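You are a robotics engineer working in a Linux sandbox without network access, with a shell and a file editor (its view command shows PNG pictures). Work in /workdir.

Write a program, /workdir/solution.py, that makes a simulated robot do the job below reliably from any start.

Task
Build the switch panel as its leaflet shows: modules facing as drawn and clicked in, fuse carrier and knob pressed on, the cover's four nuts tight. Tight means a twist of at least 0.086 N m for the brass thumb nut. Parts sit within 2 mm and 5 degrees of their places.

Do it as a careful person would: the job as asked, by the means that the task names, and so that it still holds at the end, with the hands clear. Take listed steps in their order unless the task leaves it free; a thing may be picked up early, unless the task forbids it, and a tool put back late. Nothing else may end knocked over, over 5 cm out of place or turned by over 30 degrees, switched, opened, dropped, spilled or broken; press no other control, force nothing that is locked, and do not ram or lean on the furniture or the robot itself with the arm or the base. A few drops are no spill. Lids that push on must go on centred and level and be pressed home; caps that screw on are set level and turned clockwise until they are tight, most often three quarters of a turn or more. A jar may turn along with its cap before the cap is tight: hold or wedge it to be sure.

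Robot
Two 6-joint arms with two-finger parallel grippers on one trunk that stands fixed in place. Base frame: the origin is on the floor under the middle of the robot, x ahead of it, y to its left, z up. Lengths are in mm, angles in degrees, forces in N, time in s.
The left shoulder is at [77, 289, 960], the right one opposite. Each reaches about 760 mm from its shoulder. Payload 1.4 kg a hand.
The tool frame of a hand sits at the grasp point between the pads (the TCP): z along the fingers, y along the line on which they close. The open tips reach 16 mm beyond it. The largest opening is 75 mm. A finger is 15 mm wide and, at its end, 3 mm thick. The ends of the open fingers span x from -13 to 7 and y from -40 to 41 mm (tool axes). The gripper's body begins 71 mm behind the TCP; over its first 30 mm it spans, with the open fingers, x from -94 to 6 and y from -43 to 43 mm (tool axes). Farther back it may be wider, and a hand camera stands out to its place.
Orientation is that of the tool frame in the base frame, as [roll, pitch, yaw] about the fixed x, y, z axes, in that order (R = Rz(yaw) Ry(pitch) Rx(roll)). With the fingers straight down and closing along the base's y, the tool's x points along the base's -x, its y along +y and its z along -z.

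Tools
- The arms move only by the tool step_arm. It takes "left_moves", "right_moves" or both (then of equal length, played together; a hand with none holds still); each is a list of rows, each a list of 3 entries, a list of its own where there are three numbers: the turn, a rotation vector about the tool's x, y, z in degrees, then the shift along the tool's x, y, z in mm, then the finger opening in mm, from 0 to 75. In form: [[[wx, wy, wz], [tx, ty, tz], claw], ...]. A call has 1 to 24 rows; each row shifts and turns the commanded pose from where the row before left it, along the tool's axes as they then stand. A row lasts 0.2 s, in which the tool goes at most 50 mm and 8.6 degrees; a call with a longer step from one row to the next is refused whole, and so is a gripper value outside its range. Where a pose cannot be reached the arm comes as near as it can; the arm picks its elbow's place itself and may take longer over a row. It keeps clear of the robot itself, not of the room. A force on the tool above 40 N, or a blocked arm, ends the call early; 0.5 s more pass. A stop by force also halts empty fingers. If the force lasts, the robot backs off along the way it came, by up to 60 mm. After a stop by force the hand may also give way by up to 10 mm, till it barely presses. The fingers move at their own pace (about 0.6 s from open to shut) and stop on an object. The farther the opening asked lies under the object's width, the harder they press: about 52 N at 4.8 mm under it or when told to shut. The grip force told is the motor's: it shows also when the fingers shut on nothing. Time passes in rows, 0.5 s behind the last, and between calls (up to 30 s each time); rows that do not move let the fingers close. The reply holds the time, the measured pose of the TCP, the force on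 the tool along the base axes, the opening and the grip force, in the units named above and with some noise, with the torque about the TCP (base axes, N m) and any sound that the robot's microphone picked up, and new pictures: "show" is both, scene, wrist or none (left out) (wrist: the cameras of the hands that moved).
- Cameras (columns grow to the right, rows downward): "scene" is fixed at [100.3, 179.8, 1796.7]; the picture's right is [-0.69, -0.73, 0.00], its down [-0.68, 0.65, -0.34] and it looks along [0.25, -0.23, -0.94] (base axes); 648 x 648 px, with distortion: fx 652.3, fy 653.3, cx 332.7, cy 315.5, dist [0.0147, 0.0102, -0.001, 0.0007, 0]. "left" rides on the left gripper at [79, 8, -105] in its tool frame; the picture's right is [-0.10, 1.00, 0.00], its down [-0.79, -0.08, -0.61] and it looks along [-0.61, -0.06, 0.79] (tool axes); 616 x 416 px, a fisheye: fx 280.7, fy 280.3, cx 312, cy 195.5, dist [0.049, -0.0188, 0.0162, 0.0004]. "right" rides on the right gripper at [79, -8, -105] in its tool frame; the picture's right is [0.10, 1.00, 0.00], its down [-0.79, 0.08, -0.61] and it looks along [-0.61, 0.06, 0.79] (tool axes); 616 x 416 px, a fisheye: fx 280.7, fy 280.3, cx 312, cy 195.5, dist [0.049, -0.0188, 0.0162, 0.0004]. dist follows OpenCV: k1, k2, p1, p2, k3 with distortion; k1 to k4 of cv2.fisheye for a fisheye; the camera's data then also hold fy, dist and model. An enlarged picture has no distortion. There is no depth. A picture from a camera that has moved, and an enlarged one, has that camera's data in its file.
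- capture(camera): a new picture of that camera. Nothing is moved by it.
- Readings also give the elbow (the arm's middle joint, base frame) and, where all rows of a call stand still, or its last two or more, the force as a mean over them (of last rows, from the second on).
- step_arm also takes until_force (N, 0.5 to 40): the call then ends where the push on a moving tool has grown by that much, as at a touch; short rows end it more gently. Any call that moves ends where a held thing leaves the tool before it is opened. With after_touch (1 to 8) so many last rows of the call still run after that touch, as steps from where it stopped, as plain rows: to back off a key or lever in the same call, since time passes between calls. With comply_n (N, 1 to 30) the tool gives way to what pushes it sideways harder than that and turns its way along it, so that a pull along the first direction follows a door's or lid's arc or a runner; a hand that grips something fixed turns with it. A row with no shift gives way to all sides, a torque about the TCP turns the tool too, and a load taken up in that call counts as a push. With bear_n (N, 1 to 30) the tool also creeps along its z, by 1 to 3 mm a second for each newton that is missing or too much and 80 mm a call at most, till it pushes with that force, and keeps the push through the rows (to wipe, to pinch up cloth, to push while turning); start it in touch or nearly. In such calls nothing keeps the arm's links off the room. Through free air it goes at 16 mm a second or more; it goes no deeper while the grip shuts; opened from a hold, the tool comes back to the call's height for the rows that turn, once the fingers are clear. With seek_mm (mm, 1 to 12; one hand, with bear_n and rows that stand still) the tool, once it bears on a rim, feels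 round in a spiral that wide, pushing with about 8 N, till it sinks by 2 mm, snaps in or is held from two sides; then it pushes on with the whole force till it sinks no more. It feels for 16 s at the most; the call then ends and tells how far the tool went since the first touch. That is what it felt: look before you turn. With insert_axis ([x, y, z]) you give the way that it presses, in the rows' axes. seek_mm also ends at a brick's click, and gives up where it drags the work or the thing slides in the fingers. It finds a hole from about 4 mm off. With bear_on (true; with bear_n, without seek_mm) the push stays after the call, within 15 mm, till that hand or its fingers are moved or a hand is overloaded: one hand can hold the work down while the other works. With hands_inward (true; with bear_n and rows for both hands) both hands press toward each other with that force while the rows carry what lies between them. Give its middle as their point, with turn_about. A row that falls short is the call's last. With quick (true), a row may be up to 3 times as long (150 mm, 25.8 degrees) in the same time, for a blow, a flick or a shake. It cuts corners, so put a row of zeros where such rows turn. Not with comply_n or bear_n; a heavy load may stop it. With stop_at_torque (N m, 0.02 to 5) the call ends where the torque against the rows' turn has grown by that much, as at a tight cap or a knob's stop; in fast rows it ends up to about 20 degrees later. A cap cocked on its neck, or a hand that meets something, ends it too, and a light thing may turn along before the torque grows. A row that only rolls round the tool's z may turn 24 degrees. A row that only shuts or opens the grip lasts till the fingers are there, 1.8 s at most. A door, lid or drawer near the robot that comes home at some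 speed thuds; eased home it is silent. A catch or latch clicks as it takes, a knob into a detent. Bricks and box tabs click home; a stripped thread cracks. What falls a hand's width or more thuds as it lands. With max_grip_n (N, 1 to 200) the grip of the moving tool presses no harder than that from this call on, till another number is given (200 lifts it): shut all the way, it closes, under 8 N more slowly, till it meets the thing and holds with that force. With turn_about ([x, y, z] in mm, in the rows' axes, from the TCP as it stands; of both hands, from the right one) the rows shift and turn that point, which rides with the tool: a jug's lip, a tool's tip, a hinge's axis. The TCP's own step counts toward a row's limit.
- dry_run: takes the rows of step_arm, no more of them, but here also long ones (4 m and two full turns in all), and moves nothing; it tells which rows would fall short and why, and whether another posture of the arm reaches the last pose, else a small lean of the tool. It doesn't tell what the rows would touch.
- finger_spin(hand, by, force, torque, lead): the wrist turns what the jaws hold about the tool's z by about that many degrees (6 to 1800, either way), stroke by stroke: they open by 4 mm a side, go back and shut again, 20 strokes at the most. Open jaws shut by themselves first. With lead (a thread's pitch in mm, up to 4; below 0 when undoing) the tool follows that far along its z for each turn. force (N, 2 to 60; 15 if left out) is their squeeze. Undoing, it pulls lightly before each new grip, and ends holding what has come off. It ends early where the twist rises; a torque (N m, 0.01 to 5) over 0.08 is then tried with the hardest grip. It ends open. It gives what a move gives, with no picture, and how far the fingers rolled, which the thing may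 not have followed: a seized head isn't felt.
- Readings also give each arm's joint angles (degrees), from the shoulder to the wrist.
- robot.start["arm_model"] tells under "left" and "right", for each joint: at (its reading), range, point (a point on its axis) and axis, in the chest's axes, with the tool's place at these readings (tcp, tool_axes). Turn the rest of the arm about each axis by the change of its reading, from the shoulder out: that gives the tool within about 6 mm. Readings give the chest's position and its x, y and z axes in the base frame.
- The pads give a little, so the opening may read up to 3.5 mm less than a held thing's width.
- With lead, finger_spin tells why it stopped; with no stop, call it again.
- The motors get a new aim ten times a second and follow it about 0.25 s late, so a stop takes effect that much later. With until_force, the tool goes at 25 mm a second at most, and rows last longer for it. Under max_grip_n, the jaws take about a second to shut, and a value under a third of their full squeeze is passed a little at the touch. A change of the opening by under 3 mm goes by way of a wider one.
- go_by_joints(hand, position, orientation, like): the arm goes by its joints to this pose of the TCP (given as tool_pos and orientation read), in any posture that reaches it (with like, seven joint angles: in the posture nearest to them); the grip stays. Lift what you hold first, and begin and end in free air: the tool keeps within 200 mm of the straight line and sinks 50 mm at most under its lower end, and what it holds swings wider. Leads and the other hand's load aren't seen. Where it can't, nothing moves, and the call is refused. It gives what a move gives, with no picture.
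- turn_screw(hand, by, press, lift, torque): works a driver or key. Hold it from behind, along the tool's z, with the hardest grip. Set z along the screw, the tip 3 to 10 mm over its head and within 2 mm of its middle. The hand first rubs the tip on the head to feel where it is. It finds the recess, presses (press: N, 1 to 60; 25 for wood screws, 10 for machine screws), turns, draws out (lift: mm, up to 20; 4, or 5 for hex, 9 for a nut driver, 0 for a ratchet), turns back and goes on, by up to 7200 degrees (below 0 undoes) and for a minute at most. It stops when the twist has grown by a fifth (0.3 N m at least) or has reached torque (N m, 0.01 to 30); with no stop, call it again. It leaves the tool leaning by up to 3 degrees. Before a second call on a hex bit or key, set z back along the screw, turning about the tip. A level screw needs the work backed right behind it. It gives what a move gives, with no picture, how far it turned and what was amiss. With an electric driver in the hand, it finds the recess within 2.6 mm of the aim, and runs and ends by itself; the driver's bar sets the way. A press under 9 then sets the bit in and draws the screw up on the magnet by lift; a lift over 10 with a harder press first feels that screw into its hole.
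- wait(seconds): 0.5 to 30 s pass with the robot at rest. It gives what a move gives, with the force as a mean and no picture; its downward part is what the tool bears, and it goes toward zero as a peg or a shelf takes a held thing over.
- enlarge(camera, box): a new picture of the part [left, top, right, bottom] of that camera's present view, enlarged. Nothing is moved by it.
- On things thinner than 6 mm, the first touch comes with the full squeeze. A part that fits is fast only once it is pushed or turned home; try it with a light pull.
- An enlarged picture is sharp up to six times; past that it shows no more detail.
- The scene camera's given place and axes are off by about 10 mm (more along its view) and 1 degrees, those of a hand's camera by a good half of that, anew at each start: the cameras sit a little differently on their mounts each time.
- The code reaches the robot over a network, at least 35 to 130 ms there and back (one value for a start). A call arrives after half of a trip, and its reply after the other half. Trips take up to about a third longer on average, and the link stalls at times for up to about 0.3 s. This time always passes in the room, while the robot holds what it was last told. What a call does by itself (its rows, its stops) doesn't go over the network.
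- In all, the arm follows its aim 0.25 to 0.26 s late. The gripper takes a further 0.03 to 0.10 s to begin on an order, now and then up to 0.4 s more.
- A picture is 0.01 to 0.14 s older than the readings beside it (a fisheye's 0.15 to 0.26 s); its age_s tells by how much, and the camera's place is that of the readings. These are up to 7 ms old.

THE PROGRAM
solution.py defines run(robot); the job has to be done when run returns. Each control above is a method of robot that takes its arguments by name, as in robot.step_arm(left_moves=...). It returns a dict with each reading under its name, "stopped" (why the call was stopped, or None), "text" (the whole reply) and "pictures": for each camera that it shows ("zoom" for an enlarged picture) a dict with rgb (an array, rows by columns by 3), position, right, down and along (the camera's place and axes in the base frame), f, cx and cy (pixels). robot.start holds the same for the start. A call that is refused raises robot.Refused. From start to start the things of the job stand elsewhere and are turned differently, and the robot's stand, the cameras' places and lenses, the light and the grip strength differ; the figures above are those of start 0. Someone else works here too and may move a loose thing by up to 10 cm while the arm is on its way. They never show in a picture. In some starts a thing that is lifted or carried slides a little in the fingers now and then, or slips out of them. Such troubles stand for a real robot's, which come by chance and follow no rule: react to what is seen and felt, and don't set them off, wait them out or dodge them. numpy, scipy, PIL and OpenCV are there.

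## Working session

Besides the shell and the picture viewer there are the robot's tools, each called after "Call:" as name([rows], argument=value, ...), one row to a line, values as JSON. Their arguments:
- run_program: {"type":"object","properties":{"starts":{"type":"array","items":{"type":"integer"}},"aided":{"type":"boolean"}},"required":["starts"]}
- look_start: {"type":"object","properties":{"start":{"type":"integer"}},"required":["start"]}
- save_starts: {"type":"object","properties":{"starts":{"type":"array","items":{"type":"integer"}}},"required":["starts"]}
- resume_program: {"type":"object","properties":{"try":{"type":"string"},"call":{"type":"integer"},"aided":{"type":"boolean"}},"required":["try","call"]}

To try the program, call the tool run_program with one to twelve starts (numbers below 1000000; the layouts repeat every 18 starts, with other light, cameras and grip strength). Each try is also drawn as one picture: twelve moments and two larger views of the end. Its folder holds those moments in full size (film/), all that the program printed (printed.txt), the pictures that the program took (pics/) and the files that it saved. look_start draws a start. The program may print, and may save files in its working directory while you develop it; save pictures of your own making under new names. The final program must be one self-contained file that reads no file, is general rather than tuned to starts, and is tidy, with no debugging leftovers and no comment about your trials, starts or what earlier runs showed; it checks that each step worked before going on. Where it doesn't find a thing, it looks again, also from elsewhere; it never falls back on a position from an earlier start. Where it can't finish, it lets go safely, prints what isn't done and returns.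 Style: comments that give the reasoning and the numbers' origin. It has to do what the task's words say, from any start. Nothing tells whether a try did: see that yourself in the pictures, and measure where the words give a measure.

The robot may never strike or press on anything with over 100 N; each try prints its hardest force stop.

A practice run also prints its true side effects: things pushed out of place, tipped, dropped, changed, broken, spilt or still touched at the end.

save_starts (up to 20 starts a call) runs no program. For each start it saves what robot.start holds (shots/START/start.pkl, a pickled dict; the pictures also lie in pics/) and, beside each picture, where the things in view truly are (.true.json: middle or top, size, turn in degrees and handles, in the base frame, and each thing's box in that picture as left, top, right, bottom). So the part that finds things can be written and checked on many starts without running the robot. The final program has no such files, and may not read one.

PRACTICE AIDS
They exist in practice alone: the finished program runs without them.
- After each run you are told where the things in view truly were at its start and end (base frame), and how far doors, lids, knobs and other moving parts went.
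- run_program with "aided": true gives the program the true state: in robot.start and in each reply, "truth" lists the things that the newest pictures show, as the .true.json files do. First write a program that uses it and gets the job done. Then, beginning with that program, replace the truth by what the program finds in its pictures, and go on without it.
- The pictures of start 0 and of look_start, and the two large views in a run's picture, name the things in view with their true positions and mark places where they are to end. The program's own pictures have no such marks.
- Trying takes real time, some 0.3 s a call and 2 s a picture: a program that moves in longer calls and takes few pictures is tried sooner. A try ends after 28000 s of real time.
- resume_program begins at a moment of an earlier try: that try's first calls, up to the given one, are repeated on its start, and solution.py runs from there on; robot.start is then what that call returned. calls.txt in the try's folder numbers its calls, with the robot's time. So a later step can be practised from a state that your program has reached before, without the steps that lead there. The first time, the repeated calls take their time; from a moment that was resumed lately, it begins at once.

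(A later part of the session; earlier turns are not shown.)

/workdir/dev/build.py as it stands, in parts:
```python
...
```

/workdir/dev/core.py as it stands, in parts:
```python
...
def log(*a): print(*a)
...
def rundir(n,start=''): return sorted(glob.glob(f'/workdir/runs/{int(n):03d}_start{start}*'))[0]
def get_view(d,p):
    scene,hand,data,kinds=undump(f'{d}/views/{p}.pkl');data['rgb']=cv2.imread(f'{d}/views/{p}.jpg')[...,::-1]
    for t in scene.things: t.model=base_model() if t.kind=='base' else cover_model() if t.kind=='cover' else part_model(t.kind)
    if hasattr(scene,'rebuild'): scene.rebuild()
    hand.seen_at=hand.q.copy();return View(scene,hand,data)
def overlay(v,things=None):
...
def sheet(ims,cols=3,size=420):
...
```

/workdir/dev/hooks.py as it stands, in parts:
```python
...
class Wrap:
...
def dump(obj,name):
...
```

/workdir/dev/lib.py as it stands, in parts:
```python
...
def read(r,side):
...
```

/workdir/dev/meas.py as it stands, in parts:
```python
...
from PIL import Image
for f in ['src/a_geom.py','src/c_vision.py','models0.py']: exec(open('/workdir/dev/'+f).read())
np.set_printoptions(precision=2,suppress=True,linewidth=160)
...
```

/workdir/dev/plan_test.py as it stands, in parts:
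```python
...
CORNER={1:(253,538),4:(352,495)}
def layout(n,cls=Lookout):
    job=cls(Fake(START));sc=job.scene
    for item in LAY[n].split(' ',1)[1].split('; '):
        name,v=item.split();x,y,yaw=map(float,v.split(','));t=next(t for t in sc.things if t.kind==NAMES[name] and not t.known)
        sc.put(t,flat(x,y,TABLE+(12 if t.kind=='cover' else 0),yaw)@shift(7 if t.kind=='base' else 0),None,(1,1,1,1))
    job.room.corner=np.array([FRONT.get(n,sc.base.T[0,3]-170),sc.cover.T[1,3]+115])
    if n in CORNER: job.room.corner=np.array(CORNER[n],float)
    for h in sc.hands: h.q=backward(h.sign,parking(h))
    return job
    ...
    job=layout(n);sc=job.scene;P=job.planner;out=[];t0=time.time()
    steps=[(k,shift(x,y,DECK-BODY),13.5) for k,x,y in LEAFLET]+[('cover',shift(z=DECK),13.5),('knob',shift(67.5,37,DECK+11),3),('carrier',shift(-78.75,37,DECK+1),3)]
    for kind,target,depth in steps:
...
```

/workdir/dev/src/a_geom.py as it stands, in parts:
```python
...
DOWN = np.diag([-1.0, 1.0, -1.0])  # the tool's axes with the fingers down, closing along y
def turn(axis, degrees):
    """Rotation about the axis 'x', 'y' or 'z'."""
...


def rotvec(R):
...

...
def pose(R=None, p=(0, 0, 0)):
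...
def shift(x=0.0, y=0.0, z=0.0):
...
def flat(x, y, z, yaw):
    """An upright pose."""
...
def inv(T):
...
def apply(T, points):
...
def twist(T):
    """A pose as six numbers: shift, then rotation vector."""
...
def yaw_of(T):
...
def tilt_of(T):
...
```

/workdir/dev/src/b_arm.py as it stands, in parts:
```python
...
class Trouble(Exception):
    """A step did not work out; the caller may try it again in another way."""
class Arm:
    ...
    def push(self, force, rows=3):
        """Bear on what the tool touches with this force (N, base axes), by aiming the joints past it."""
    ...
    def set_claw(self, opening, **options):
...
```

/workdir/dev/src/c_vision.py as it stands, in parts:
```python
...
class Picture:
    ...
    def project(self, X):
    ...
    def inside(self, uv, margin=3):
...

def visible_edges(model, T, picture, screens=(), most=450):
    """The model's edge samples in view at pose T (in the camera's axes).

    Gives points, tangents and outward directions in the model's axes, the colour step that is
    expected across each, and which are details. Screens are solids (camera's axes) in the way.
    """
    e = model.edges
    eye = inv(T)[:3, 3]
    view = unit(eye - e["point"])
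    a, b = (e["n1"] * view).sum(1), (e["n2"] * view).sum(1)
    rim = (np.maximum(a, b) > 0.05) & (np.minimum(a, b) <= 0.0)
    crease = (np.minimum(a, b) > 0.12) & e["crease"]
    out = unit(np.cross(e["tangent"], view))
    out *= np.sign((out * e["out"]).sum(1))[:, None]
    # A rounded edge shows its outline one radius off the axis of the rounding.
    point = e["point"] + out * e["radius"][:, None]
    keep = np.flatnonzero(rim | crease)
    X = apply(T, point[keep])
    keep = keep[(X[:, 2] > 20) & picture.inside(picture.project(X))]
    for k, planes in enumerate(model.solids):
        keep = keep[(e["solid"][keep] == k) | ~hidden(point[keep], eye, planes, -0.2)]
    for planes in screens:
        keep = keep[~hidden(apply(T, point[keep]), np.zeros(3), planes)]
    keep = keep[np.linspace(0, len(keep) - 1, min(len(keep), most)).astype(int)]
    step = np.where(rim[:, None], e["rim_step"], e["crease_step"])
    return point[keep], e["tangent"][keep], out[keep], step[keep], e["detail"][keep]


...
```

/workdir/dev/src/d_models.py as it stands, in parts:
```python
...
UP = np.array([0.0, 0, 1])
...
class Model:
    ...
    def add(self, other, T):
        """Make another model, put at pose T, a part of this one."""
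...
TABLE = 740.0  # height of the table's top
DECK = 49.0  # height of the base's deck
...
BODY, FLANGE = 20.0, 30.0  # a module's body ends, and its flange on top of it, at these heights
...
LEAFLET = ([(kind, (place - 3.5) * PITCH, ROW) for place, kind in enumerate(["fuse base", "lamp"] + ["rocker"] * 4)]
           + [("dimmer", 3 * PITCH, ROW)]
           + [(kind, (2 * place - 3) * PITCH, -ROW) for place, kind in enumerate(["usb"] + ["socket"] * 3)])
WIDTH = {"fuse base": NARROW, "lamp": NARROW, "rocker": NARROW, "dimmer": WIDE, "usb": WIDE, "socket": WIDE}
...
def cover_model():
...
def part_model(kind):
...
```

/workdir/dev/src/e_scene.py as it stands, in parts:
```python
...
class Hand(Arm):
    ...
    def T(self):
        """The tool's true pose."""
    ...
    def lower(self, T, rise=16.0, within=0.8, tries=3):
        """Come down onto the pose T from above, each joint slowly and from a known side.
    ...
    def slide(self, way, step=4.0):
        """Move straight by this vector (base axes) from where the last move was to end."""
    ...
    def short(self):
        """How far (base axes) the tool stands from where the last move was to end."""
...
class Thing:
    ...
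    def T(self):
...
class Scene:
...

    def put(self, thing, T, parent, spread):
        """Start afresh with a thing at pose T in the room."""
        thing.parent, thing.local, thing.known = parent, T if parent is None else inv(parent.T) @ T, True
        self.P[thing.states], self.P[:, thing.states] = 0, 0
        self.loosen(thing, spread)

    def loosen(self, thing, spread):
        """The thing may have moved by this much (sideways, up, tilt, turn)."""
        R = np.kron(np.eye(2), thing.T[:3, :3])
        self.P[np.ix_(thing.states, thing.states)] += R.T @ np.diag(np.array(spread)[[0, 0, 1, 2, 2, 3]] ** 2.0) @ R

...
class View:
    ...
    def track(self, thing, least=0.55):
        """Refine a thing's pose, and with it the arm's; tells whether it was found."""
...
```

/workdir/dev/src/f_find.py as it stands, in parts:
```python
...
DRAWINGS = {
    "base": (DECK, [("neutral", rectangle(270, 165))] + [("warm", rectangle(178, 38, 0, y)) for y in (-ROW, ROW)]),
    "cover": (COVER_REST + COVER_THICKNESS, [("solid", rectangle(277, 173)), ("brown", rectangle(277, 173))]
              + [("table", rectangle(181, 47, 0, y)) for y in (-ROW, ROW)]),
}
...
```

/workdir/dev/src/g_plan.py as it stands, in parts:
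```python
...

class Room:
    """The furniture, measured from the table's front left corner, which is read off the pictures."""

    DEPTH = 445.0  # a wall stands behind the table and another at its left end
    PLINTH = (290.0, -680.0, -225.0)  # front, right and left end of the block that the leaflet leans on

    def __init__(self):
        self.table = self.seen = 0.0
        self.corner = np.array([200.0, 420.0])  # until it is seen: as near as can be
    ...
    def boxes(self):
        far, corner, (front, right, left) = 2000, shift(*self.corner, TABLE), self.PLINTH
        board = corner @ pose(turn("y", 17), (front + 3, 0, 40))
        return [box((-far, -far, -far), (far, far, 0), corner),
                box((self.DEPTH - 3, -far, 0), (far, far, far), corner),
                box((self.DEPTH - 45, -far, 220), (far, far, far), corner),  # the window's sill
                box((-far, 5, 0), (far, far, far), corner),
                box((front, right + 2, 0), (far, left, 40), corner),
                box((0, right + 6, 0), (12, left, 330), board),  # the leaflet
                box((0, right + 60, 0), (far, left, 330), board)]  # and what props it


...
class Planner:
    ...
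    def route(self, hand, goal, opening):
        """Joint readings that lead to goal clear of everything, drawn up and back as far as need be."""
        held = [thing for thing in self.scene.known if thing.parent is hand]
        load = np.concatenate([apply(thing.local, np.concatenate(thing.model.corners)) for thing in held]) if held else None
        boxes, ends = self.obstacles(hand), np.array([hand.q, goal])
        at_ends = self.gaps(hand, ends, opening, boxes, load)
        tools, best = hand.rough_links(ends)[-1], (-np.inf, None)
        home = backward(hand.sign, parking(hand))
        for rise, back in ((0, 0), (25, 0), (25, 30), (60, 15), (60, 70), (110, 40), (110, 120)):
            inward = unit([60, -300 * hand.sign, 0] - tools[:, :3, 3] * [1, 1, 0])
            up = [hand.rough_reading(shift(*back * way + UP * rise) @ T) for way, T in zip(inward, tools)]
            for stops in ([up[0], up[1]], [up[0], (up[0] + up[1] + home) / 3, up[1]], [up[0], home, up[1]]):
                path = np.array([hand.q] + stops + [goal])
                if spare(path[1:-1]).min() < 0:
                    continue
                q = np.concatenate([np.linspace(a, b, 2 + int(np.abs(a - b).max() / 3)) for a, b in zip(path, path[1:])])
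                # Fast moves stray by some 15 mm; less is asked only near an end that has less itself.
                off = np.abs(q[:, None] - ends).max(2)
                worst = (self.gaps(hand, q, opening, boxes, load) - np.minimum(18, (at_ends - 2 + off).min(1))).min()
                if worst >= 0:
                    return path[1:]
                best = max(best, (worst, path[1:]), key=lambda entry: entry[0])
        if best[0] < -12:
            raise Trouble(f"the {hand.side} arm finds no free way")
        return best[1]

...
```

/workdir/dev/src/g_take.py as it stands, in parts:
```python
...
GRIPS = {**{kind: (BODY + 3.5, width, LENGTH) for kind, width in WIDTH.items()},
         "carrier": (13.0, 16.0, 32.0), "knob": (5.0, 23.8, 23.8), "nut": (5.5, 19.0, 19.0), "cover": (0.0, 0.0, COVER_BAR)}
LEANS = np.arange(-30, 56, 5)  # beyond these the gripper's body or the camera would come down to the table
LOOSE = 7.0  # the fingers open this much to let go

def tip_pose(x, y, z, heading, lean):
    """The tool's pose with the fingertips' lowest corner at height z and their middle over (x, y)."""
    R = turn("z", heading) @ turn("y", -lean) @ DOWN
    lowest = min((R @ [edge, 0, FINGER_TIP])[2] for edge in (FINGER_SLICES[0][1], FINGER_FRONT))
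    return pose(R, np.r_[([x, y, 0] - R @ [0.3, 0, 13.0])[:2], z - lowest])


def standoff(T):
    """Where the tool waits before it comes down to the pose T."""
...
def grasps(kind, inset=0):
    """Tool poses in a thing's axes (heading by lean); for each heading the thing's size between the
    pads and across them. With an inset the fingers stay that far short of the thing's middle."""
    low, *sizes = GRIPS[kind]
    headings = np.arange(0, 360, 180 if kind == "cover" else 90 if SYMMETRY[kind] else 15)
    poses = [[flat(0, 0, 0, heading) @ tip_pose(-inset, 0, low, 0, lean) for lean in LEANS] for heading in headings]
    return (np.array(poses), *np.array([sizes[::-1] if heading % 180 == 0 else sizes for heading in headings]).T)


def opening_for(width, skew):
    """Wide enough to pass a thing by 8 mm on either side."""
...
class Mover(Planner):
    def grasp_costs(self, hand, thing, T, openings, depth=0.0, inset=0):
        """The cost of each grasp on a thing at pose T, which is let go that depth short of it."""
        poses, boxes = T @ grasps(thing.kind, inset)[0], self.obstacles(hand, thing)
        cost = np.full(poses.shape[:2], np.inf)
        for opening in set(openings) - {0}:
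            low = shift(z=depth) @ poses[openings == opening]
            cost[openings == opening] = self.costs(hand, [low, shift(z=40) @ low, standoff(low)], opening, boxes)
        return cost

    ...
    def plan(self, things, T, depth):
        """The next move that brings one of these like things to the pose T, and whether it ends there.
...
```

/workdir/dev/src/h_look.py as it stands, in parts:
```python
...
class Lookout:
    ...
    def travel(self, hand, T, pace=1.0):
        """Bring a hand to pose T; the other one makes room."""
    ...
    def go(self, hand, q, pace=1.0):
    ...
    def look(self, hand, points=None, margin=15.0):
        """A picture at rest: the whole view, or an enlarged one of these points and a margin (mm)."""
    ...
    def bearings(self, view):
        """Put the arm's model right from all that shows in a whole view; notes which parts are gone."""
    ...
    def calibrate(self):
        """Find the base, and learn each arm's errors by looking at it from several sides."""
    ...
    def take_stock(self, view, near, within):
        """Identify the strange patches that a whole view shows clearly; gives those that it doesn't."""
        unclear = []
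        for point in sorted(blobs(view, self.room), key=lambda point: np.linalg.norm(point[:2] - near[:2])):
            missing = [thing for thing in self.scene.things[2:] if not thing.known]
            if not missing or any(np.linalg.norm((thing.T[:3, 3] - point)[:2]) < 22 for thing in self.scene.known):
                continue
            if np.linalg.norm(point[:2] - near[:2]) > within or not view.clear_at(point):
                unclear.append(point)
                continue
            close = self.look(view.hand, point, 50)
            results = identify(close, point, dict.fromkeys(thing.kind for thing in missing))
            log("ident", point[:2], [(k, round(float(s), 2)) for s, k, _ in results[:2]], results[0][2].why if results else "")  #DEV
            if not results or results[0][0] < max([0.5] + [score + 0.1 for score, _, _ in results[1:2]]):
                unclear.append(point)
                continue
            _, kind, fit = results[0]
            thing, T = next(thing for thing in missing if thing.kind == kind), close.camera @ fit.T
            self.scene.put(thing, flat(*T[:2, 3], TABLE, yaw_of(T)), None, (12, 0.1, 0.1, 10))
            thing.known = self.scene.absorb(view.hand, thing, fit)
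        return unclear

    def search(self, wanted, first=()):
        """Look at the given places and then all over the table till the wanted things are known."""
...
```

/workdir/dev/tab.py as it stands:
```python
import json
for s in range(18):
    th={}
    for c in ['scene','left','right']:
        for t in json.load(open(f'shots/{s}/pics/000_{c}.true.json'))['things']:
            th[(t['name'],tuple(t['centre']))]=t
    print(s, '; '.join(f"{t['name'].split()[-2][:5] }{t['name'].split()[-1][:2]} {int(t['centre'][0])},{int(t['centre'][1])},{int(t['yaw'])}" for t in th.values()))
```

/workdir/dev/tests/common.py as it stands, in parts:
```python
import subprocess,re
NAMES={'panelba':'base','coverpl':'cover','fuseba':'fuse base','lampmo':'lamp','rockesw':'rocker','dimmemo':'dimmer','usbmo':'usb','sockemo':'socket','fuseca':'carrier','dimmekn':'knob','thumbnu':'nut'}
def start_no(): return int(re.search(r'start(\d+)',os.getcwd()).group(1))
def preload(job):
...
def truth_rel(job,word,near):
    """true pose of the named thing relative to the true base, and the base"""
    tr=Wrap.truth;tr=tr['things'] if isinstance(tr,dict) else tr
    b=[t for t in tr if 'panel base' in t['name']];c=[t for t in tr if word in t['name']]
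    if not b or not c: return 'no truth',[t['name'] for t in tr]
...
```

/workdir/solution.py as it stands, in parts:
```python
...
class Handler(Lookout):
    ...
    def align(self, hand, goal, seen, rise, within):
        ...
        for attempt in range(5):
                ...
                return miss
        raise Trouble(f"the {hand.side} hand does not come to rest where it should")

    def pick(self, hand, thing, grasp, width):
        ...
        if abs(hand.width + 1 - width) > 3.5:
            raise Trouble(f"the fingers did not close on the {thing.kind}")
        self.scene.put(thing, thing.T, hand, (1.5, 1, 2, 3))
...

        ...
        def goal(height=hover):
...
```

```bash
cd /workdir/dev; python3 - <<'E'
s=open('src/g_plan.py').read()
s=s.replace("self.DEPTH - 45, -far, 220","self.DEPTH - 35, -far, 220");open('src/g_plan.py','w').write(s)
s=open('src/g_take.py').read()
s=s.replace("shift(z=40) @ low","shift(z=30) @ low");open('src/g_take.py','w').write(s)
s=open('plan_test.py').read()
s=s.replace("shift(z=DECK),13.5)","shift(z=DECK),20)")
s=s.replace("    if n in CORNER","    for t in sc.known:\n        if t.kind!='cover' and t.T[0,3]>job.room.corner[0]+290 and t.T[1,3]<0: job.room.corner[1]=max(job.room.corner[1],t.T[1,3]+680+(34 if t.kind in WIDTH else 24))\n    if n in CORNER")
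open('plan_test.py','w').write(s)
E
export OMP_NUM_THREADS=1 OPENBLAS_NUM_THREADS=1; (python3 plan_test.py 1 2 3 4 5 > /tmp/a.txt &  python3 plan_test.py 8 10 12 17 9 > /tmp/b.txt; wait); cat /tmp/a.txt /tmp/b.txt
```

```text
1 fu:r1.4/40>l0.2/5 la:l0.3/10 ro:r0.0/0>l0.4/10 ro:r3.3/30 ro:r0.0/0>l0.6/10 ro:r4.7/50s-30>r1.3/25 di:r0.0/0>l0.8/15 us:r2.7/35 so:r0.9/20 so:r0.6/15 so:r2.0/5s15 co:l0.6/5 kn:r0.8/15 ca:r0.2/15>l0.3/10 26
2 fu:r2.3/50>l0.0/0 la:r1.3/20 ro:r0.9/20 ro:r0.6/15 ro:r2.1/10 ro:r3.7/35 di:r1.2/10 us:r0.5/15 so:r0.3/10 so:r0.1/5 so:r0.1/5 co:l0.4/5 kn:r0.5/10 ca:r2.7/50>l0.1/0 20
3 fu:r3.4/40 la:r2.8/35 ro:r2.8/30 ro:r4.8/30s15 ro:r0.5/25>r2.5/25 ro:r3.1/55>r2.1/25 di:r3.2/30 us:r1.3/20 so:r0.7/15 so:r0.5/15 so:r0.6/15 co:l3.4/25 kn:r1.6/25 ca:r2.0/50>l1.3/20 21
4 fu:r4.0/55s-15>l1.1/20 la:r0.1/10>l1.4/25 ro:r0.0/0>l1.9/25 ro:r4.5/40 ro:r0.5/25>l3.1/30 ro:r5.1/55s15>r3.6/30 di:r0.0/5>r2.6/25 us:r3.7/50s-15>l0.4/10 so:r2.0/30 so:r1.3/25 so:r2.4/50>r0.6/15 co:l5.3/30 kn:r1.7/25 ca:r0.1/10>l1.6/20 48
5 fu:r0.1/5 la:r0.1/0 ro:r0.1/0 ro:r0.7/5 ro:r1.1/5 ro:r0.7/30>r0.2/5 di:r0.2/10 us:r0.2/10 so:r0.4/5 so:r1.0/15 so:r5.5/55s30>r0.6/15 co:l0.8/10 kn:r0.4/5 ca:r2.0/30 16
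8 fu:r3.5/30s15>l1.2/20 la:r0.1/10>l1.4/25 ro:l3.1/35 ro:r4.8/40 ro:r1.0/10>l3.1/30 ro:r0.3/20>l3.6/35 di:r2.9/30 us:r0.1/10>l0.4/10 so:l0.7/15 so:r1.1/20 so:r1.0/20 co:l5.5/30 kn:r2.7/50>r2.0/25 ca:r3.4/55>l1.6/20 31
10 fu:r1.3/40>l0.5/15 la:r3.9/40 ro:r3.6/35 ro:r3.7/40 ro:r3.1/35 ro:r1.7/45>l2.4/25 di:r1.9/20 us:r2.0/30 so:r2.3/20 so:r1.9/15 so:r2.1/5 co:l2.0/15 kn:r3.2/50>r1.2/20 ca:r0.0/0>l1.6/25 30
12 fu:r4.0/40 la:l2.8/25 ro:r3.0/30 ro:r2.9/30 ro:r0.3/10>r2.1/30 ro:r3.3/50s-15>r2.0/20 di:r1.8/15 us:r0.0/0>l0.5/15 so:l0.3/10 so:r0.5/15 so:r2.9/10s30 co:l1.7/15 kn:r1.4/20 ca:r0.0/0>l1.1/20 25
17 fu:r2.3/30 la:l0.1/5 ro:r2.8/20s15 ro:r3.4/20s-15 ro:r1.0/35>r0.7/15 ro:r3.9/55>r0.5/15 di:r0.4/10 us:r2.3/15 so:l0.0/0 so:r0.3/10 so:r1.6/5s-15 co:l0.3/0 kn:r2.9/35 ca:r2.3/30 20
9 fu:r0.8/15 la:r0.6/15 ro:r0.5/15 ro:r0.4/10 ro:r0.4/10 ro:r2.0/25 di:r1.1/5 us:r0.2/10 so:r0.1/5 so:r0.3/10 so:r4.8/35s-15 co:l0.8/10 kn:r0.4/5 ca:r0.9/20 13
```

```bash
cd /workdir/dev; python3 - <<'E'
s=open('src/g_take.py').read()
s=s.replace('''def tip_pose(x, y, z, heading, lean):
    """The tool's pose with the fingertips' lowest corner at height z and their middle over (x, y)."""
    R = turn("z", heading) @ turn("y", -lean) @ DOWN
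''','''def tip_pose(R, x, y, z):
    """The tool's pose with the fingertips' lowest corner at height z and their middle over (x, y)."""
''')
s=s.replace("tip_pose(-inset, 0, low, 0, lean) for lean in LEANS] for heading in headings]","tip_pose(turn(\"y\", -lean) @ DOWN, -inset, 0, low) for lean in LEANS]\n             for heading in headings]")
open('src/g_take.py','w').write(s)
s=open('src/c_vision.py').read()
s=s.replace('''    keep = keep[(X[:, 2] > 20) & picture.inside(picture.project(X))]
''','''    keep = thinned(keep[(X[:, 2] > 20) & picture.inside(picture.project(X))], 3 * most)
''').replace('''    keep = keep[np.linspace(0, len(keep) - 1, min(len(keep), most)).astype(int)]
''','''    keep = thinned(keep, most)
''').replace('''def visible_edges(''','''def thinned(items, most):
    return items[np.linspace(0, len(items) - 1, min(len(items), most)).astype(int)]


def visible_edges(''')
open('src/c_vision.py','w').write(s)
s=open('src/e_scene.py').read()
s=s.replace('''    def loosen(self, thing, spread):''','''    def fix(self, thing, seat):
        """A thing that sits in its seat is a part of the base from now on."""
        self.base.model.add(thing.model, seat)
        self.things.remove(thing)
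        self.fixed = getattr(self, "fixed", []) + [(thing.kind, seat)]  #DEV

    def loosen(self, thing, spread):''')
s=s.replace('''    def put(self, thing, T''','''    def held(self, hand):
        return next((thing for thing in self.known if thing.parent is hand), None)

    def put(self, thing, T''')
open('src/e_scene.py','w').write(s)
s=open('src/g_plan.py').read()
s=s.replace('''        held = [thing for thing in self.scene.known if thing.parent is hand]
        load = np.concatenate([apply(thing.local, np.concatenate(thing.model.corners)) for thing in held]) if held else None
''','''        held = self.scene.held(hand)
        load = None if held is None else corners_of(held, held.local)
''').replace('''class Room:''','''def corners_of(thing, T=None):
    return apply(thing.T if T is None else T, np.concatenate(thing.model.corners))


class Room:''')
open('src/g_plan.py','w').write(s)
s=open('src/h_look.py').read()
s=s.replace("missing = [thing for thing in self.scene.things[2:] if not thing.known]","missing = [thing for thing in self.scene.things if not thing.known and thing.kind not in DRAWINGS]")
open('src/h_look.py','w').write(s)
s=open('core.py').read()
s=s.replace("    if hasattr(scene,'rebuild'): scene.rebuild()\n","    for k,seat in getattr(scene,'fixed',[]): scene.base.model.add(cover_model() if k=='cover' else part_model(k),seat)\n")
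open('core.py','w').write(s)
E
cat > src/i_handle.py <<'E'
# ----------------------------------------------------------------------------------------------
# Picking things up, setting them down, and fitting them
# ----------------------------------------------------------------------------------------------

class Handler(Lookout):
    def sight(self, hand, things, points, margin=20.0):
        """Put these things right from one close picture of the points."""
        view = self.look(hand, points, margin)
        for thing in things:
            if not view.track(thing):
                self.scene.loosen(thing, (0, 0, 0, 0) if thing is self.base else (4, 4 * bool(thing.parent), 6 * bool(thing.parent), 6))
                if not view.track(thing, 0.65):
                    raise Trouble(f"the {thing.kind} is not where it should be")

    def align(self, hand, goal, things, points, within):
        """Lower the tool to the pose goal() till a picture shows that it stands there.

        Gives how much higher it stands than it should.
        """
        for attempt in range(6):
            hand.lower(goal(), 16, within)
            self.sight(hand, things, points())
            miss = hand.T[:3, 3] - goal()[:3, 3]
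            log("align", miss, rotvec(hand.T[:3, :3] @ goal()[:3, :3].T), "short", hand.short)  #DEV
            if np.linalg.norm(miss[:2]) < within * (1 + attempt / 4) and abs(miss[2]) < 3:
                return miss[2] - hand.short[2]
        raise Trouble(f"the {hand.side} hand does not come to rest where it should")

    def pick(self, move):
        hand, thing = move.hand, move.thing
        skew, drop = flat(0, 0, 0, move.skew), thing.model.height + 4 - GRIPS[thing.kind][0]
        hand.set_claw(opening_for(move.width, move.skew))
        self.travel(hand, standoff(thing.T @ skew @ move.grasp))
        self.scene.loosen(thing, (1.5, 0, 0, 1.5))
        self.sight(hand, [thing], corners_of(thing), 35)
        high = self.align(hand, lambda: shift(z=drop) @ thing.T @ skew @ move.grasp, [thing], lambda: corners_of(thing), 2.5)
        hand.slide((0, 0, -drop - high))
        hand.set_claw(0)
        log("shut", hand.width, hand.squeeze, hand.short)  #DEV
        if abs(hand.width + 1 - move.width) > 3:  # the pads give by about a millimetre
            raise Trouble(f"the fingers did not close on the {thing.kind}")
        self.scene.put(thing, thing.T @ skew, hand, (1.5, 1, 2, 3))
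        hand.slide((0, 0, 30))
        self.sight(hand, [thing], corners_of(thing))
        log("held", twist(move.grasp @ thing.local))  #DEV

    def let_go(self, hand, parent, spread, rise):
        thing = self.scene.held(hand)
        hand.set_claw(hand.width + 1 + LOOSE)
        self.scene.put(thing, thing.T, parent, spread)
        hand.slide((0, 0, rise))

    def set_down(self, hand, T):
        """Stand the held thing on the table at the pose T."""
        thing = self.scene.held(hand)
        self.travel(hand, standoff(T @ inv(thing.local)))
        self.scene.loosen(thing, (0.3, 0.3, 0.5, 0.5))
        view = self.look(hand)
        self.bearings(view)
        self.sight(hand, [thing], corners_of(thing))
        hand.lower(shift(z=12) @ T @ inv(thing.local), 16, 3)
        hand.slide((0, 0, -15))  # the arm is so soft that 3 mm too far make only 2 N
        self.let_go(hand, None, (0, 0, 0, 0), 30)
        self.scene.put(thing, flat(*T[:2, 3], TABLE, yaw_of(T)), None, (4, 0.1, 0.1, 4))
        self.sight(hand, [thing], corners_of(thing))

    def bring(self, hand, seat, hover, within):
        """Hold a thing over its seat on the base; gives its height over the seat."""
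        thing = self.scene.held(hand)

        def points():
            self.scene.loosen(thing, (0.2, 0.2, 0.3, 0.3))
            return np.r_[corners_of(thing), corners_of(thing, self.base.T @ seat)]

        return hover + self.align(hand, lambda: shift(z=hover) @ self.base.T @ seat @ inv(thing.local), [self.base, thing], points, within)

    def approach(self, hand, seat, hover):
        thing = self.scene.held(hand)
        self.travel(hand, shift(z=hover + 20) @ self.base.T @ seat @ inv(thing.local))
        self.scene.loosen(thing, (0.5, 0.5, 1, 1))
        view = self.look(hand)
        self.bearings(view)
        view.track(thing)

    def offset(self, hand, thing, seat):
        """Where a picture shows a thing to be, in the axes of its seat."""
        self.scene.loosen(thing, (0.4, 1, 1, 1))
        self.sight(hand, [self.base, thing], corners_of(thing), 25)
        log("offset", twist(inv(self.base.T @ seat) @ thing.T), "short", hand.short, hand.force, *truth_rel(self, thing.kind, thing.T[:3, 3])[3:7])  #DEV
        return inv(self.base.T @ seat) @ thing.T

    def set_in(self, hand, seat, hover, depth, within):
        """Lower the held thing into its seat till it is depth short of home, and let it go."""
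        thing = self.scene.held(hand)
        self.approach(hand, seat, hover)
        for _ in range(4):
            hand.slide((0, 0, depth - self.bring(hand, seat, hover, within)))
            if self.offset(hand, thing, seat)[2, 3] < ENTRY[thing.kind] - 3.5:
                return self.let_go(hand, self.base, (0.5, 5, 2, 1), 22)
            hand.slide((0, 0, hover - depth))
        raise Trouble(f"the {thing.kind} does not go in")

    def press(self, hand, thing, seat):
        """Press a thing home with the fingertips."""
        top, opening = PRESS[thing.kind]
        R = hand.T[:3, :3]
        across = abs((R.T @ (self.base.T @ seat)[:3, 0])[1]) > 0.7
        hand.set_claw(opening[across])
        for force, gap in ((12, 1.0), (18, 1.5), (24, 1.5)):
            self.offset(hand, thing, seat)
            high = self.align(hand, lambda: tip_pose(R, *apply(thing.T, (0, 0, top + 7))), [self.base, thing], lambda: corners_of(thing), 2.5)
            hand.slide((0, 0, -7 - high - (inv(self.base.T @ seat) @ thing.T)[2, 3]))
            hand.push(-force * UP)
            hand.push(0 * UP)
            hand.slide((0, 0, 22))
            self.scene.put(thing, self.base.T @ seat, self.base, (0.3, 3, 1, 1))
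            if self.offset(hand, thing, seat)[2, 3] < gap:
                return
        raise Trouble(f"the {thing.kind} does not go home")


ENTRY = {**{kind: BODY for kind in WIDTH}, "knob": 9.0, "carrier": 9.0}
PRESS = {"fuse base": (FLANGE, (34, 12)), "lamp": (33, (4, 4)), "rocker": (33.2, (4, 4)), "dimmer": (FLANGE, (24, 24)),
         "usb": (FLANGE, (24, 24)), "socket": (FLANGE, (30, 30)), "knob": (15.2, (6, 6)), "carrier": (22, (4, 4))}
E
cat > src/j_job.py <<'E'
class Job(Handler):
    def fetch(self, kind, seat, depth):
        """Get a thing of this kind into a hand that can bring it to the seat; gives hand and seat."""
        for _ in range(3):
            things = [thing for thing in self.scene.things if thing.kind == kind]
            if not any(thing.known for thing in things):
                self.search(things[:1], [things[0].T[:2, 3]])
            move, direct = self.planner.plan([thing for thing in things if thing.known], self.base.T @ seat, depth)
            log("PLAN", kind, move.hand.side, round(move.cost, 1), "lean", round(tilt_of(move.grasp @ pose(DOWN))), "skew", move.skew, move.thing.T[:2, 3], "" if direct else move.target[:2, 3])  #DEV
            seat_turned = inv(self.base.T) @ move.target
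            self.pick(move)
            if direct:
                return move.hand, seat_turned
            self.set_down(move.hand, move.target)
        raise Trouble(f"no hand can bring the {kind} to its place")

    def fit_module(self, kind, x, y):
        hand, seat = self.fetch(kind, shift(x, y, DECK - BODY), 13.5)
        thing = self.scene.held(hand)
        self.set_in(hand, seat, 37, 8, 0.9)
        self.press(hand, thing, seat)
        self.scene.fix(thing, seat)
E
cat > tests/p2.py <<'E'
def run(robot):
    os.mkdir('views');job=Job(Wrap(robot));sc=job.scene
    job.calibrate();preload(job);log('corner',job.room.corner)
    for step in LEAFLET:
        for _ in range(3):
            try: job.fit_module(*step);break
            except Trouble:
                log(traceback.format_exc()[-330:])
                if any(sc.held(h) for h in sc.hands) or any(t.parent is sc.base for t in sc.known): log('sim',Wrap.sim);return
                for h in sc.hands:
                    if h not in job.parked: h.set_claw(60);job.bearings(job.look(h))
        dump(job,f'job_{Wrap.calls}.pkl')
    log('sim',Wrap.sim,Wrap.spent)
E
sed -i "s/c=\[t for t in tr if word in t\['name'\]\]/c=[t for t in tr if word in t['name'] and not (word=='dimmer' and 'knob' in t['name'])]/; s/tr=Wrap.truth;/tr=Wrap.truth or [];/" tests/common.py; python3 build.py p2
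```

```text
p2 1779 lines
```

Call:
run_program(starts=[27,19,22], aided=true)

```text
start 27: the program crashed; ended at 138 s after 85 calls; force stops 0; side effects: none; picture: runs/018_start27/film.png
truly, at the start (base frame, mm): yellow switch panel base middle [383.0, -6.0, 770.0], turned -87.0 degrees; brown cover plate middle [403.0, 315.0, 754.0], turned -5.0 degrees; grey fuse base middle [548.0, -478.0, 755.0], turned -81.0 degrees; red pilot lamp module middle [364.0, -196.0, 756.0], turned -82.0 degrees; rocker switch middle [367.0, -284.0, 758.0], turned 95.0 degrees; rocker switch middle [457.0, -347.0, 758.0], turned 101.0 degrees; rocker switch middle [568.0, -387.0, 758.0], turned 120.0 degrees; rocker switch middle [442.0, -200.0, 758.0], turned -68.0 degrees; dimmer module middle [490.0, -413.0, 760.0], turned -43.0 degrees; black usb module middle [277.0, -293.0, 755.0], turned -107.0 degrees; three-pin socket module middle [441.0, -286.0, 755.0], turned -59.0 degrees; three-pin socket module middle [348.0, -406.0, 755.0], turned -122.0 degrees; three-pin socket module middle [553.0, -289.0, 755.0], turned 10.0 degrees; blue fuse carrier middle [243.0, -171.0, 751.0], turned 144.0 degrees; black dimmer knob middle [287.0, -446.0, 747.0], turned -9.0 degrees; brass thumb nut middle [259.0, 76.0, 747.0], turned -16.0 degrees
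truly, at the end (base frame, mm): yellow switch panel base middle [383.0, -6.0, 770.0], turned -87.0 degrees; brown cover plate middle [403.0, 315.0, 754.0], turned -5.0 degrees; grey fuse base middle [417.0, 67.0, 796.0], turned -87.0 degrees; red pilot lamp module middle [364.0, -196.0, 756.0], turned -82.0 degrees; rocker switch middle [367.0, -284.0, 758.0], turned 95.0 degrees; rocker switch middle [457.0, -347.0, 758.0], turned 101.0 degrees; rocker switch middle [568.0, -387.0, 758.0], turned 120.0 degrees; rocker switch middle [442.0, -200.0, 758.0], turned -68.0 degrees; dimmer module middle [490.0, -413.0, 760.0], turned -43.0 degrees; three-pin socket module middle [441.0, -286.0, 755.0], turned -59.0 degrees; three-pin socket module middle [348.0, -406.0, 755.0], turned -122.0 degrees; three-pin socket module middle [553.0, -289.0, 755.0], turned 10.0 degrees; blue fuse carrier middle [243.0, -171.0, 751.0], turned 144.0 degrees; black dimmer knob middle [287.0, -446.0, 747.0], turned -9.0 degrees; brass thumb nut middle [259.0, 76.0, 747.0], turned -16.0 degrees; brass thumb nut middle [225.0, 216.0, 747.0], turned -134.0 degrees
Traceback (most recent call last):
  File "solution.py", line 1771, in run
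    try: job.fit_module(*step);break
         ~~~~~~~~~~~~~~^^^^^^^
  File "solution.py", line 1695, in fit_module
    self.press(hand, thing, seat)
    ~~~~~~~~~~^^^^^^^^^^^^^^^^^^^
  File "solution.py", line 1656, in press
    hand.set_claw(opening[across])
                  ~~~~~~~^^^^^^^^
TypeError: tuple indices must be integers or slices, not numpy.bool

start 19: the program crashed; ended at 264 s after 187 calls; force stops 1, the hardest at 62 N; side effects: sb fuse base is still touched; picture: runs/018_start19/film.png
truly, at the start (base frame, mm): yellow switch panel base middle [431.0, 89.0, 770.0], turned -91.0 degrees; brown cover plate middle [434.0, 424.0, 754.0], turned 1.0 degrees; grey fuse base middle [582.0, -168.0, 755.0], turned -105.0 degrees; red pilot lamp module middle [306.0, -23.0, 756.0], turned 155.0 degrees; rocker switch middle [475.0, -343.0, 758.0], turned -60.0 degrees; rocker switch middle [426.0, -146.0, 758.0], turned 64.0 degrees; rocker switch middle [638.0, -177.0, 758.0], turned -180.0 degrees; rocker switch middle [608.0, -234.0, 758.0], turned -82.0 degrees; dimmer module middle [336.0, -155.0, 760.0], turned 82.0 degrees; black usb module middle [371.0, -337.0, 755.0], turned -72.0 degrees; three-pin socket module middle [312.0, -252.0, 755.0], turned 72.0 degrees; three-pin socket module middle [409.0, -215.0, 755.0], turned -52.0 degrees; three-pin socket module middle [515.0, -212.0, 755.0], turned -87.0 degrees; blue fuse carrier middle [587.0, -277.0, 751.0], turned -109.0 degrees; black dimmer knob middle [443.0, -279.0, 747.0], turned 177.0 degrees; brass thumb nut middle [275.0, 40.0, 747.0], turned -34.0 degrees
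truly, at the end (base frame, mm): yellow switch panel base middle [431.0, 89.0, 770.0], turned -91.0 degrees; brown cover plate middle [434.0, 424.0, 754.0], turned 1.0 degrees; red pilot lamp module middle [306.0, -23.0, 756.0], turned 155.0 degrees; rocker switch middle [468.0, 70.0, 787.0], turned -92.0 degrees; rocker switch middle [426.0, -146.0, 758.0], turned 64.0 degrees; rocker switch middle [638.0, -177.0, 758.0], turned -180.0 degrees; rocker switch middle [608.0, -234.0, 758.0], turned -82.0 degrees; dimmer module middle [336.0, -155.0, 760.0], turned 82.0 degrees; black usb module middle [371.0, -337.0, 755.0], turned -72.0 degrees; three-pin socket module middle [312.0, -252.0, 755.0], turned 72.0 degrees; three-pin socket module middle [409.0, -215.0, 755.0], turned -52.0 degrees; three-pin socket module middle [515.0, -212.0, 755.0], turned -87.0 degrees; blue fuse carrier middle [587.0, -277.0, 751.0], turned -109.0 degrees; black dimmer knob middle [443.0, -279.0, 747.0], turned 177.0 degrees; brass thumb nut middle [260.0, 52.0, 747.0], turned -18.0 degrees; brass thumb nut middle [370.0, 310.0, 747.0], turned 0.0 degrees
Traceback (most recent call last):
  File "solution.py", line 1771, in run
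    try: job.fit_module(*step);break
         ~~~~~~~~~~~~~~^^^^^^^
  File "solution.py", line 1695, in fit_module
    self.press(hand, thing, seat)
    ~~~~~~~~~~^^^^^^^^^^^^^^^^^^^
  File "solution.py", line 1656, in press
    hand.set_claw(opening[across])
                  ~~~~~~~^^^^^^^^
TypeError: tuple indices must be integers or slices, not numpy.bool

start 22: the program ran to its end; ended at 776 s after 505 calls; force stops 0; side effects: sb switch is still touched; picture: runs/018_start22/film.png
truly, at the start (base frame, mm): yellow switch panel base middle [529.0, 35.0, 770.0], turned -92.0 degrees; brown cover plate middle [582.0, 362.0, 754.0], turned 2.0 degrees; grey fuse base middle [761.0, -255.0, 755.0], turned -64.0 degrees; red pilot lamp module middle [533.0, -167.0, 756.0], turned 169.0 degrees; rocker switch middle [498.0, -436.0, 758.0], turned -86.0 degrees; rocker switch middle [743.0, -438.0, 758.0], turned -50.0 degrees; rocker switch middle [419.0, -274.0, 758.0], turned -95.0 degrees; rocker switch middle [628.0, -363.0, 758.0], turned 68.0 degrees; dimmer module middle [496.0, -272.0, 760.0], turned 44.0 degrees; black usb module middle [668.0, -233.0, 755.0], turned 72.0 degrees; three-pin socket module middle [406.0, -208.0, 755.0], turned -2.0 degrees; three-pin socket module middle [386.0, -404.0, 755.0], turned 81.0 degrees; three-pin socket module middle [744.0, -332.0, 755.0], turned -102.0 degrees; blue fuse carrier middle [553.0, -376.0, 751.0], turned -36.0 degrees; black dimmer knob middle [604.0, -186.0, 747.0], turned -137.0 degrees; brass thumb nut middle [487.0, 230.0, 747.0], turned 160.0 degrees
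truly, at the end (base frame, mm): yellow switch panel base middle [532.0, 34.0, 770.0], turned -93.0 degrees; brown cover plate middle [582.0, 362.0, 754.0], turned 2.0 degrees; grey fuse base middle [416.0, 129.0, 761.0], turned 25.0 degrees; red pilot lamp module middle [406.0, -127.0, 757.0], turned 179.0 degrees; rocker switch middle [511.0, -176.0, 758.0], turned -31.0 degrees; rocker switch middle [743.0, -438.0, 758.0], turned -50.0 degrees; rocker switch middle [567.0, 64.0, 823.0], turned -91.0 degrees; rocker switch middle [628.0, -363.0, 758.0], turned 68.0 degrees; dimmer module middle [496.0, -272.0, 760.0], turned 44.0 degrees; black usb module middle [668.0, -233.0, 755.0], turned 72.0 degrees; three-pin socket module middle [406.0, -208.0, 755.0], turned -2.0 degrees; three-pin socket module middle [386.0, -404.0, 755.0], turned 81.0 degrees; three-pin socket module middle [744.0, -332.0, 755.0], turned -102.0 degrees; blue fuse carrier middle [553.0, -376.0, 751.0], turned -36.0 degrees; black dimmer knob middle [604.0, -186.0, 747.0], turned -137.0 degrees; brass thumb nut middle [487.0, 230.0, 747.0], turned 160.0 degrees
```

```bash
cd /workdir; cat > dev/lg <<'E'
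#!/bin/bash
# lg RUN_START [grep -v pattern]
f=$(ls -d /workdir/runs/$(printf %03d $((10#${1%_*})))_start${1#*_}* | head -1)/log.txt
grep -v -E "calib|large|enlarge \[|capture \[|^ *File|^ *[~^]+$|^ *raise|^$|Traceback|^    [a-z]|${2:-zzzz}" $f | sed -E 's/^\[ *([0-9]+) c([0-9]+) p([0-9]+)\]/\3/; s/<run_path>.//; s/  +/ /g; s/\[ /[/g' | cut -c1-170
E
chmod +x dev/lg; dev/lg 18_19; echo; dev/lg 18_22 "align|shut|held" | head -40
```

```text
9 gauge [1.59 -1.94]
9 corner [250. 530.]
9 PLAN fuse base right 1.7 lean 45 skew 0 [583.59 -169.94] [290. 115.]
11 align [-2.46 -0.71 -0.23] [0.3 0.6 -0.28] short [-1.93 -0.36 -0.75]
12 align [-1.14 0.17 -1.38] [0.14 0.57 0.13] short [-1.04 0.28 -1.44]
12 shut 43.9 59.2 [0.65 0.31 2.44]
13 held [-0.04 0.32 -2.97 0.51 -0.4 -0.97]
15 HEARD heard: thud
16 ^^^^^^^^^^^^^^^^^^^
Trouble: the fuse base is not where it should be
17 PLAN fuse base right 0.1 lean 10 skew 0 [290. 115.] [290. -95.]
18 ~~~~~~~~~^^^^^^
Trouble: the fuse base is not where it should be
19 gone fuse base [290. 115.]
19 ^^^^^^^^^^^^^^^^^^^^
Trouble: the left arm finds no free way
20 PLAN lamp right 0.0 lean 5 skew 0 [308.2 -25.29] [290. -95.]
21 
Trouble: the lamp is not where it should be
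22 PLAN lamp right 0.0 lean 5 skew 0 [308.31 -25.35] [290. -95.]
23 
Trouble: the lamp is not where it should be
24 PLAN lamp right 0.0 lean 5 skew 0 [308.32 -25.37] [290. -95.]
25 
Trouble: the lamp is not where it should be
26 PLAN rocker right 3.1 lean 35 skew 0 [476.59 -344.94] 
27 ~~~~~~~~~^^^^^^
Trouble: the rocker is not where it should be
28 PLAN rocker right 3.1 lean 35 skew 0 [476.59 -344.94] 
29 ~~~~~~~~~^^^^^^
Trouble: the rocker is not where it should be
30 PLAN rocker right 3.1 lean 35 skew 0 [476.59 -344.94] 
31 ~~~~~~~~~^^^^^^
Trouble: the rocker is not where it should be
32 PLAN rocker right 2.2 lean 30 skew 0 [476.59 -344.94] 
33 ~~~~~~~~~^^^^^^
Trouble: the rocker is not where it should be
34 PLAN rocker right 2.2 lean 30 skew 0 [476.59 -344.94] 
35 ~~~~~~~~~^^^^^^
Trouble: the rocker is not where it should be
36 PLAN rocker right 2.3 lean 30 skew 0 [476.59 -344.94] 
37 ~~~~~~~~~^^^^^^
Trouble: the rocker is not where it should be
38 PLAN rocker right 1.6 lean 25 skew 0 [476.59 -344.94] 
39 ~~~~~~~~~^^^^^^
Trouble: the rocker is not where it should be
40 PLAN rocker right 1.6 lean 25 skew 0 [476.59 -344.94] 
40 STOPPED step_arm stopped in row 8 (right hand): the force on the tool passed its limit at 62 N (the readings are from after the stop); the commanded pose is now the me
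40 ^^
Trouble: the right arm was stopped: stopped in row 8 (right hand): the force on the tool passed its limit at 62 N (the readings are from after the stop); the commanded po
41 gone nut [278.99 35.69]
41 PLAN rocker right 1.6 lean 25 skew 0 [476.59 -344.94] 
43 align [0.75 -1.93 0.2 ] [-0.16 0.06 0.15] short [0.25 -0.45 -0.73]
43 shut 20.2 59.2 [0.08 -0.39 -0.83]
44 held [-0.88 1.13 0.68 0.31 1.63 1.13]
46 align [1.73 -2.21 -2.96] [-0.52 0.67 -0.47] short [0.41 -0.03 -1.76]
47 align [0.43 -0.54 0.55] [0.1 0.2 -0.28] short [0.3 -0.52 0.54]
48 offset [-0.16 -0.88 7.01 0.15 -0.4 -0.62] short [-1.44 0.44 -2.43] [1.5 0.3 0.5] tilt 1 foot 34.0

9 gauge [-8.46 4.77]
9 corner [355. 470.]
9 PLAN fuse base right 4.1 lean 55 skew -15 [752.54 -250.23] [395. -125.]
16 PLAN fuse base right 1.6 lean 45 skew 0 [395.29 -124.66] [395. 220.]
22 PLAN fuse base right 1.6 lean 45 skew 0 [395.91 219.41] [395. -125.]
29 , line 1692, in fit_module
Trouble: no hand can bring the fuse base to its place
30 PLAN fuse base right 1.6 lean 45 skew 0 [395.65 -124.57] [395. 220.]
36 PLAN fuse base right 1.5 lean 40 skew 0 [394.54 219.84] [395. -125.]
42 PLAN fuse base right 0.5 lean 25 skew 0 [395.37 -125.15] [395. 145.]
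48 ^^^^^^^^^^^^^^^^^^^
Trouble: the fuse base is not where it should be
49 PLAN fuse base right 0.5 lean 25 skew 0 [395. 145.] [395. -125.]
50 ~~~~~~~~~^^^^^^
Trouble: the fuse base is not where it should be
51 PLAN lamp right 0.1 lean 10 skew 0 [522.66 -164.68] [395. -125.]
58 PLAN lamp right 1.7 lean 45 skew 0 [394.15 -125.35] [395. 235.]
64 PLAN lamp right 1.7 lean 45 skew 0 [396.76 234.09] [395. -125.]
71 n.py", line 1692, in fit_module
Trouble: no hand can bring the lamp to its place
72 PLAN lamp right 1.7 lean 45 skew 0 [396.2 -124.93] [395. 235.]
78 PLAN lamp right 1.6 lean 45 skew 0 [395.45 233.58] [395. -125.]
85 PLAN lamp right 1.7 lean 45 skew 0 [396.68 -123.98] [395. 235.]
91 n.py", line 1692, in fit_module
Trouble: no hand can bring the lamp to its place
92 PLAN lamp right 1.7 lean 45 skew 0 [395.38 233.88] [395. -125.]
98 PLAN lamp right 1.7 lean 45 skew 0 [398.24 -122.53] [395. 235.]
104 PLAN lamp right 1.7 lean 45 skew 0 [395.8 234.28] [395. -125.]
111 n.py", line 1692, in fit_module
Trouble: no hand can bring the lamp to its place
112 PLAN rocker right 2.4 lean 45 skew 0 [410.48 -269.59] [395. 235.]
118 PLAN rocker right 0.1 lean 10 skew 0 [489.54 -431.23] [500. -170.]
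124 PLAN rocker left 1.1 lean 20 skew 0 [395.26 233.69] 
129 ^^^^^^^^^^^^^^^^^^^^^^^^^^^^^^^^^^^^^^^^^^^^^^^
Trouble: the base is not where it should be
129 sim 776.3
```

```bash
cd /workdir/dev; grep -E "^p(14|15|16|17|18|19|20|21) " ../runs/018_start19/track.txt | cut -c1-120 | head -40; python3 - <<'E'
from core import *
a=rundir(18,19);b=rundir(18,22)
sheet([overlay(get_view(d,p)) for d,p in ((a,14),(a,15),(a,16),(a,21),(b,47),(b,48),(b,129))],4,370)
E
```

```text
p14 right wide base 1 0.79 291 chi 4.6 [ 1.91  0.3  -0.24 -0.96  0.15 -0.16]
p14 right wide nut 0 0.0 0 chi -1 [0. 0. 0. 0. 0. 0.]
p14 right wide lamp 0 0.0 0 chi -1 [ 0. -0.  0.  0.  0.  0.]
p14 right wide dimmer 0 0.14 27 chi -1 [-12.12 -11.48   2.8    0.02   0.57   1.61]
p15 right zoom fuse base 1 0.86 124 chi 0.9 [-0.14  0.1   0.03  0.1   0.61 -0.09]
p16 right zoom fuse base 0 0.23 31 chi -1 [-19.58  -6.4    2.    -0.29   0.28  -0.65]
p16 right zoom fuse base 0 0.24 32 chi -1 [-21.77  -6.42   1.72  -0.25   0.23  -0.69]
p17 right wide base 1 0.76 343 chi 1.0 [-1.14 -0.03  1.68 -0.12  0.15  0.1 ]
p17 right wide lamp 0 0.69 61 chi -1 [-0.81 -0.57  1.07  0.46  0.17  1.39]
p17 right wide dimmer 1 0.71 111 chi 10.2 [ 5.93  0.63  4.46 -0.67  1.18  1.24]
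p17 right wide rocker 0 0.65 75 chi -1 [ -3.64 -15.36   0.61  -0.13   0.04   0.38]
p17 right wide socket 1 0.9 162 chi 2.3 [-7.26 -0.94  1.21 -0.07 -0.65  0.05]
p18 right zoom fuse base 0 0.21 32 chi -1 [20.85 14.17 -0.51  0.71 -0.59  0.05]
p18 right zoom fuse base 0 0.21 32 chi -1 [20.77 12.61 -0.38  0.54 -0.47  0.03]
p19 right wide base 1 0.92 401 chi 1.6 [-3.89  0.8   1.22  0.55  0.51 -0.16]
p19 right wide nut 1 1.0 48 chi 0.9 [ 3.12 -1.39 -1.94  0.38 -0.14 -0.03]
p19 right wide fuse base 0 0.24 37 chi -1 [21.57 -1.04  0.26 -0.01 -0.04 -0.18]
p20 left wide base 1 0.92 350 chi 2.9 [ 5.47  0.59 -1.35 -0.33 -0.33 -0.64]
p20 left wide nut 0 0.65 40 chi -1 [ 0.93  0.35 -0.98 -0.02 -0.1  -0.07]
p20 left wide lamp 1 0.77 108 chi 1.4 [ 0.81 -0.17  1.8   0.35 -0.12  2.68]
p20 left wide dimmer 0 0.49 90 chi -1 [1.73 3.37 2.99 0.23 0.71 0.82]
p20 left wide rocker 0 0.68 75 chi -1 [-1.57  0.36  0.18 -0.17  0.03 -4.06]
p20 left wide socket 0 0.15 28 chi -1 [-1.05 -0.39 -0.24  0.05  0.04  0.02]
p20 left wide socket 1 0.87 164 chi 1.2 [ 2.4   3.84  2.15 -0.22  0.57  1.6 ]
p21 right zoom lamp 0 0.0 0 chi -1 [0. 0. 0. 0. 0. 0.]
p21 right zoom lamp 0 0.0 0 chi -1 [0. 0. 0. 0. 0. 0.]
```

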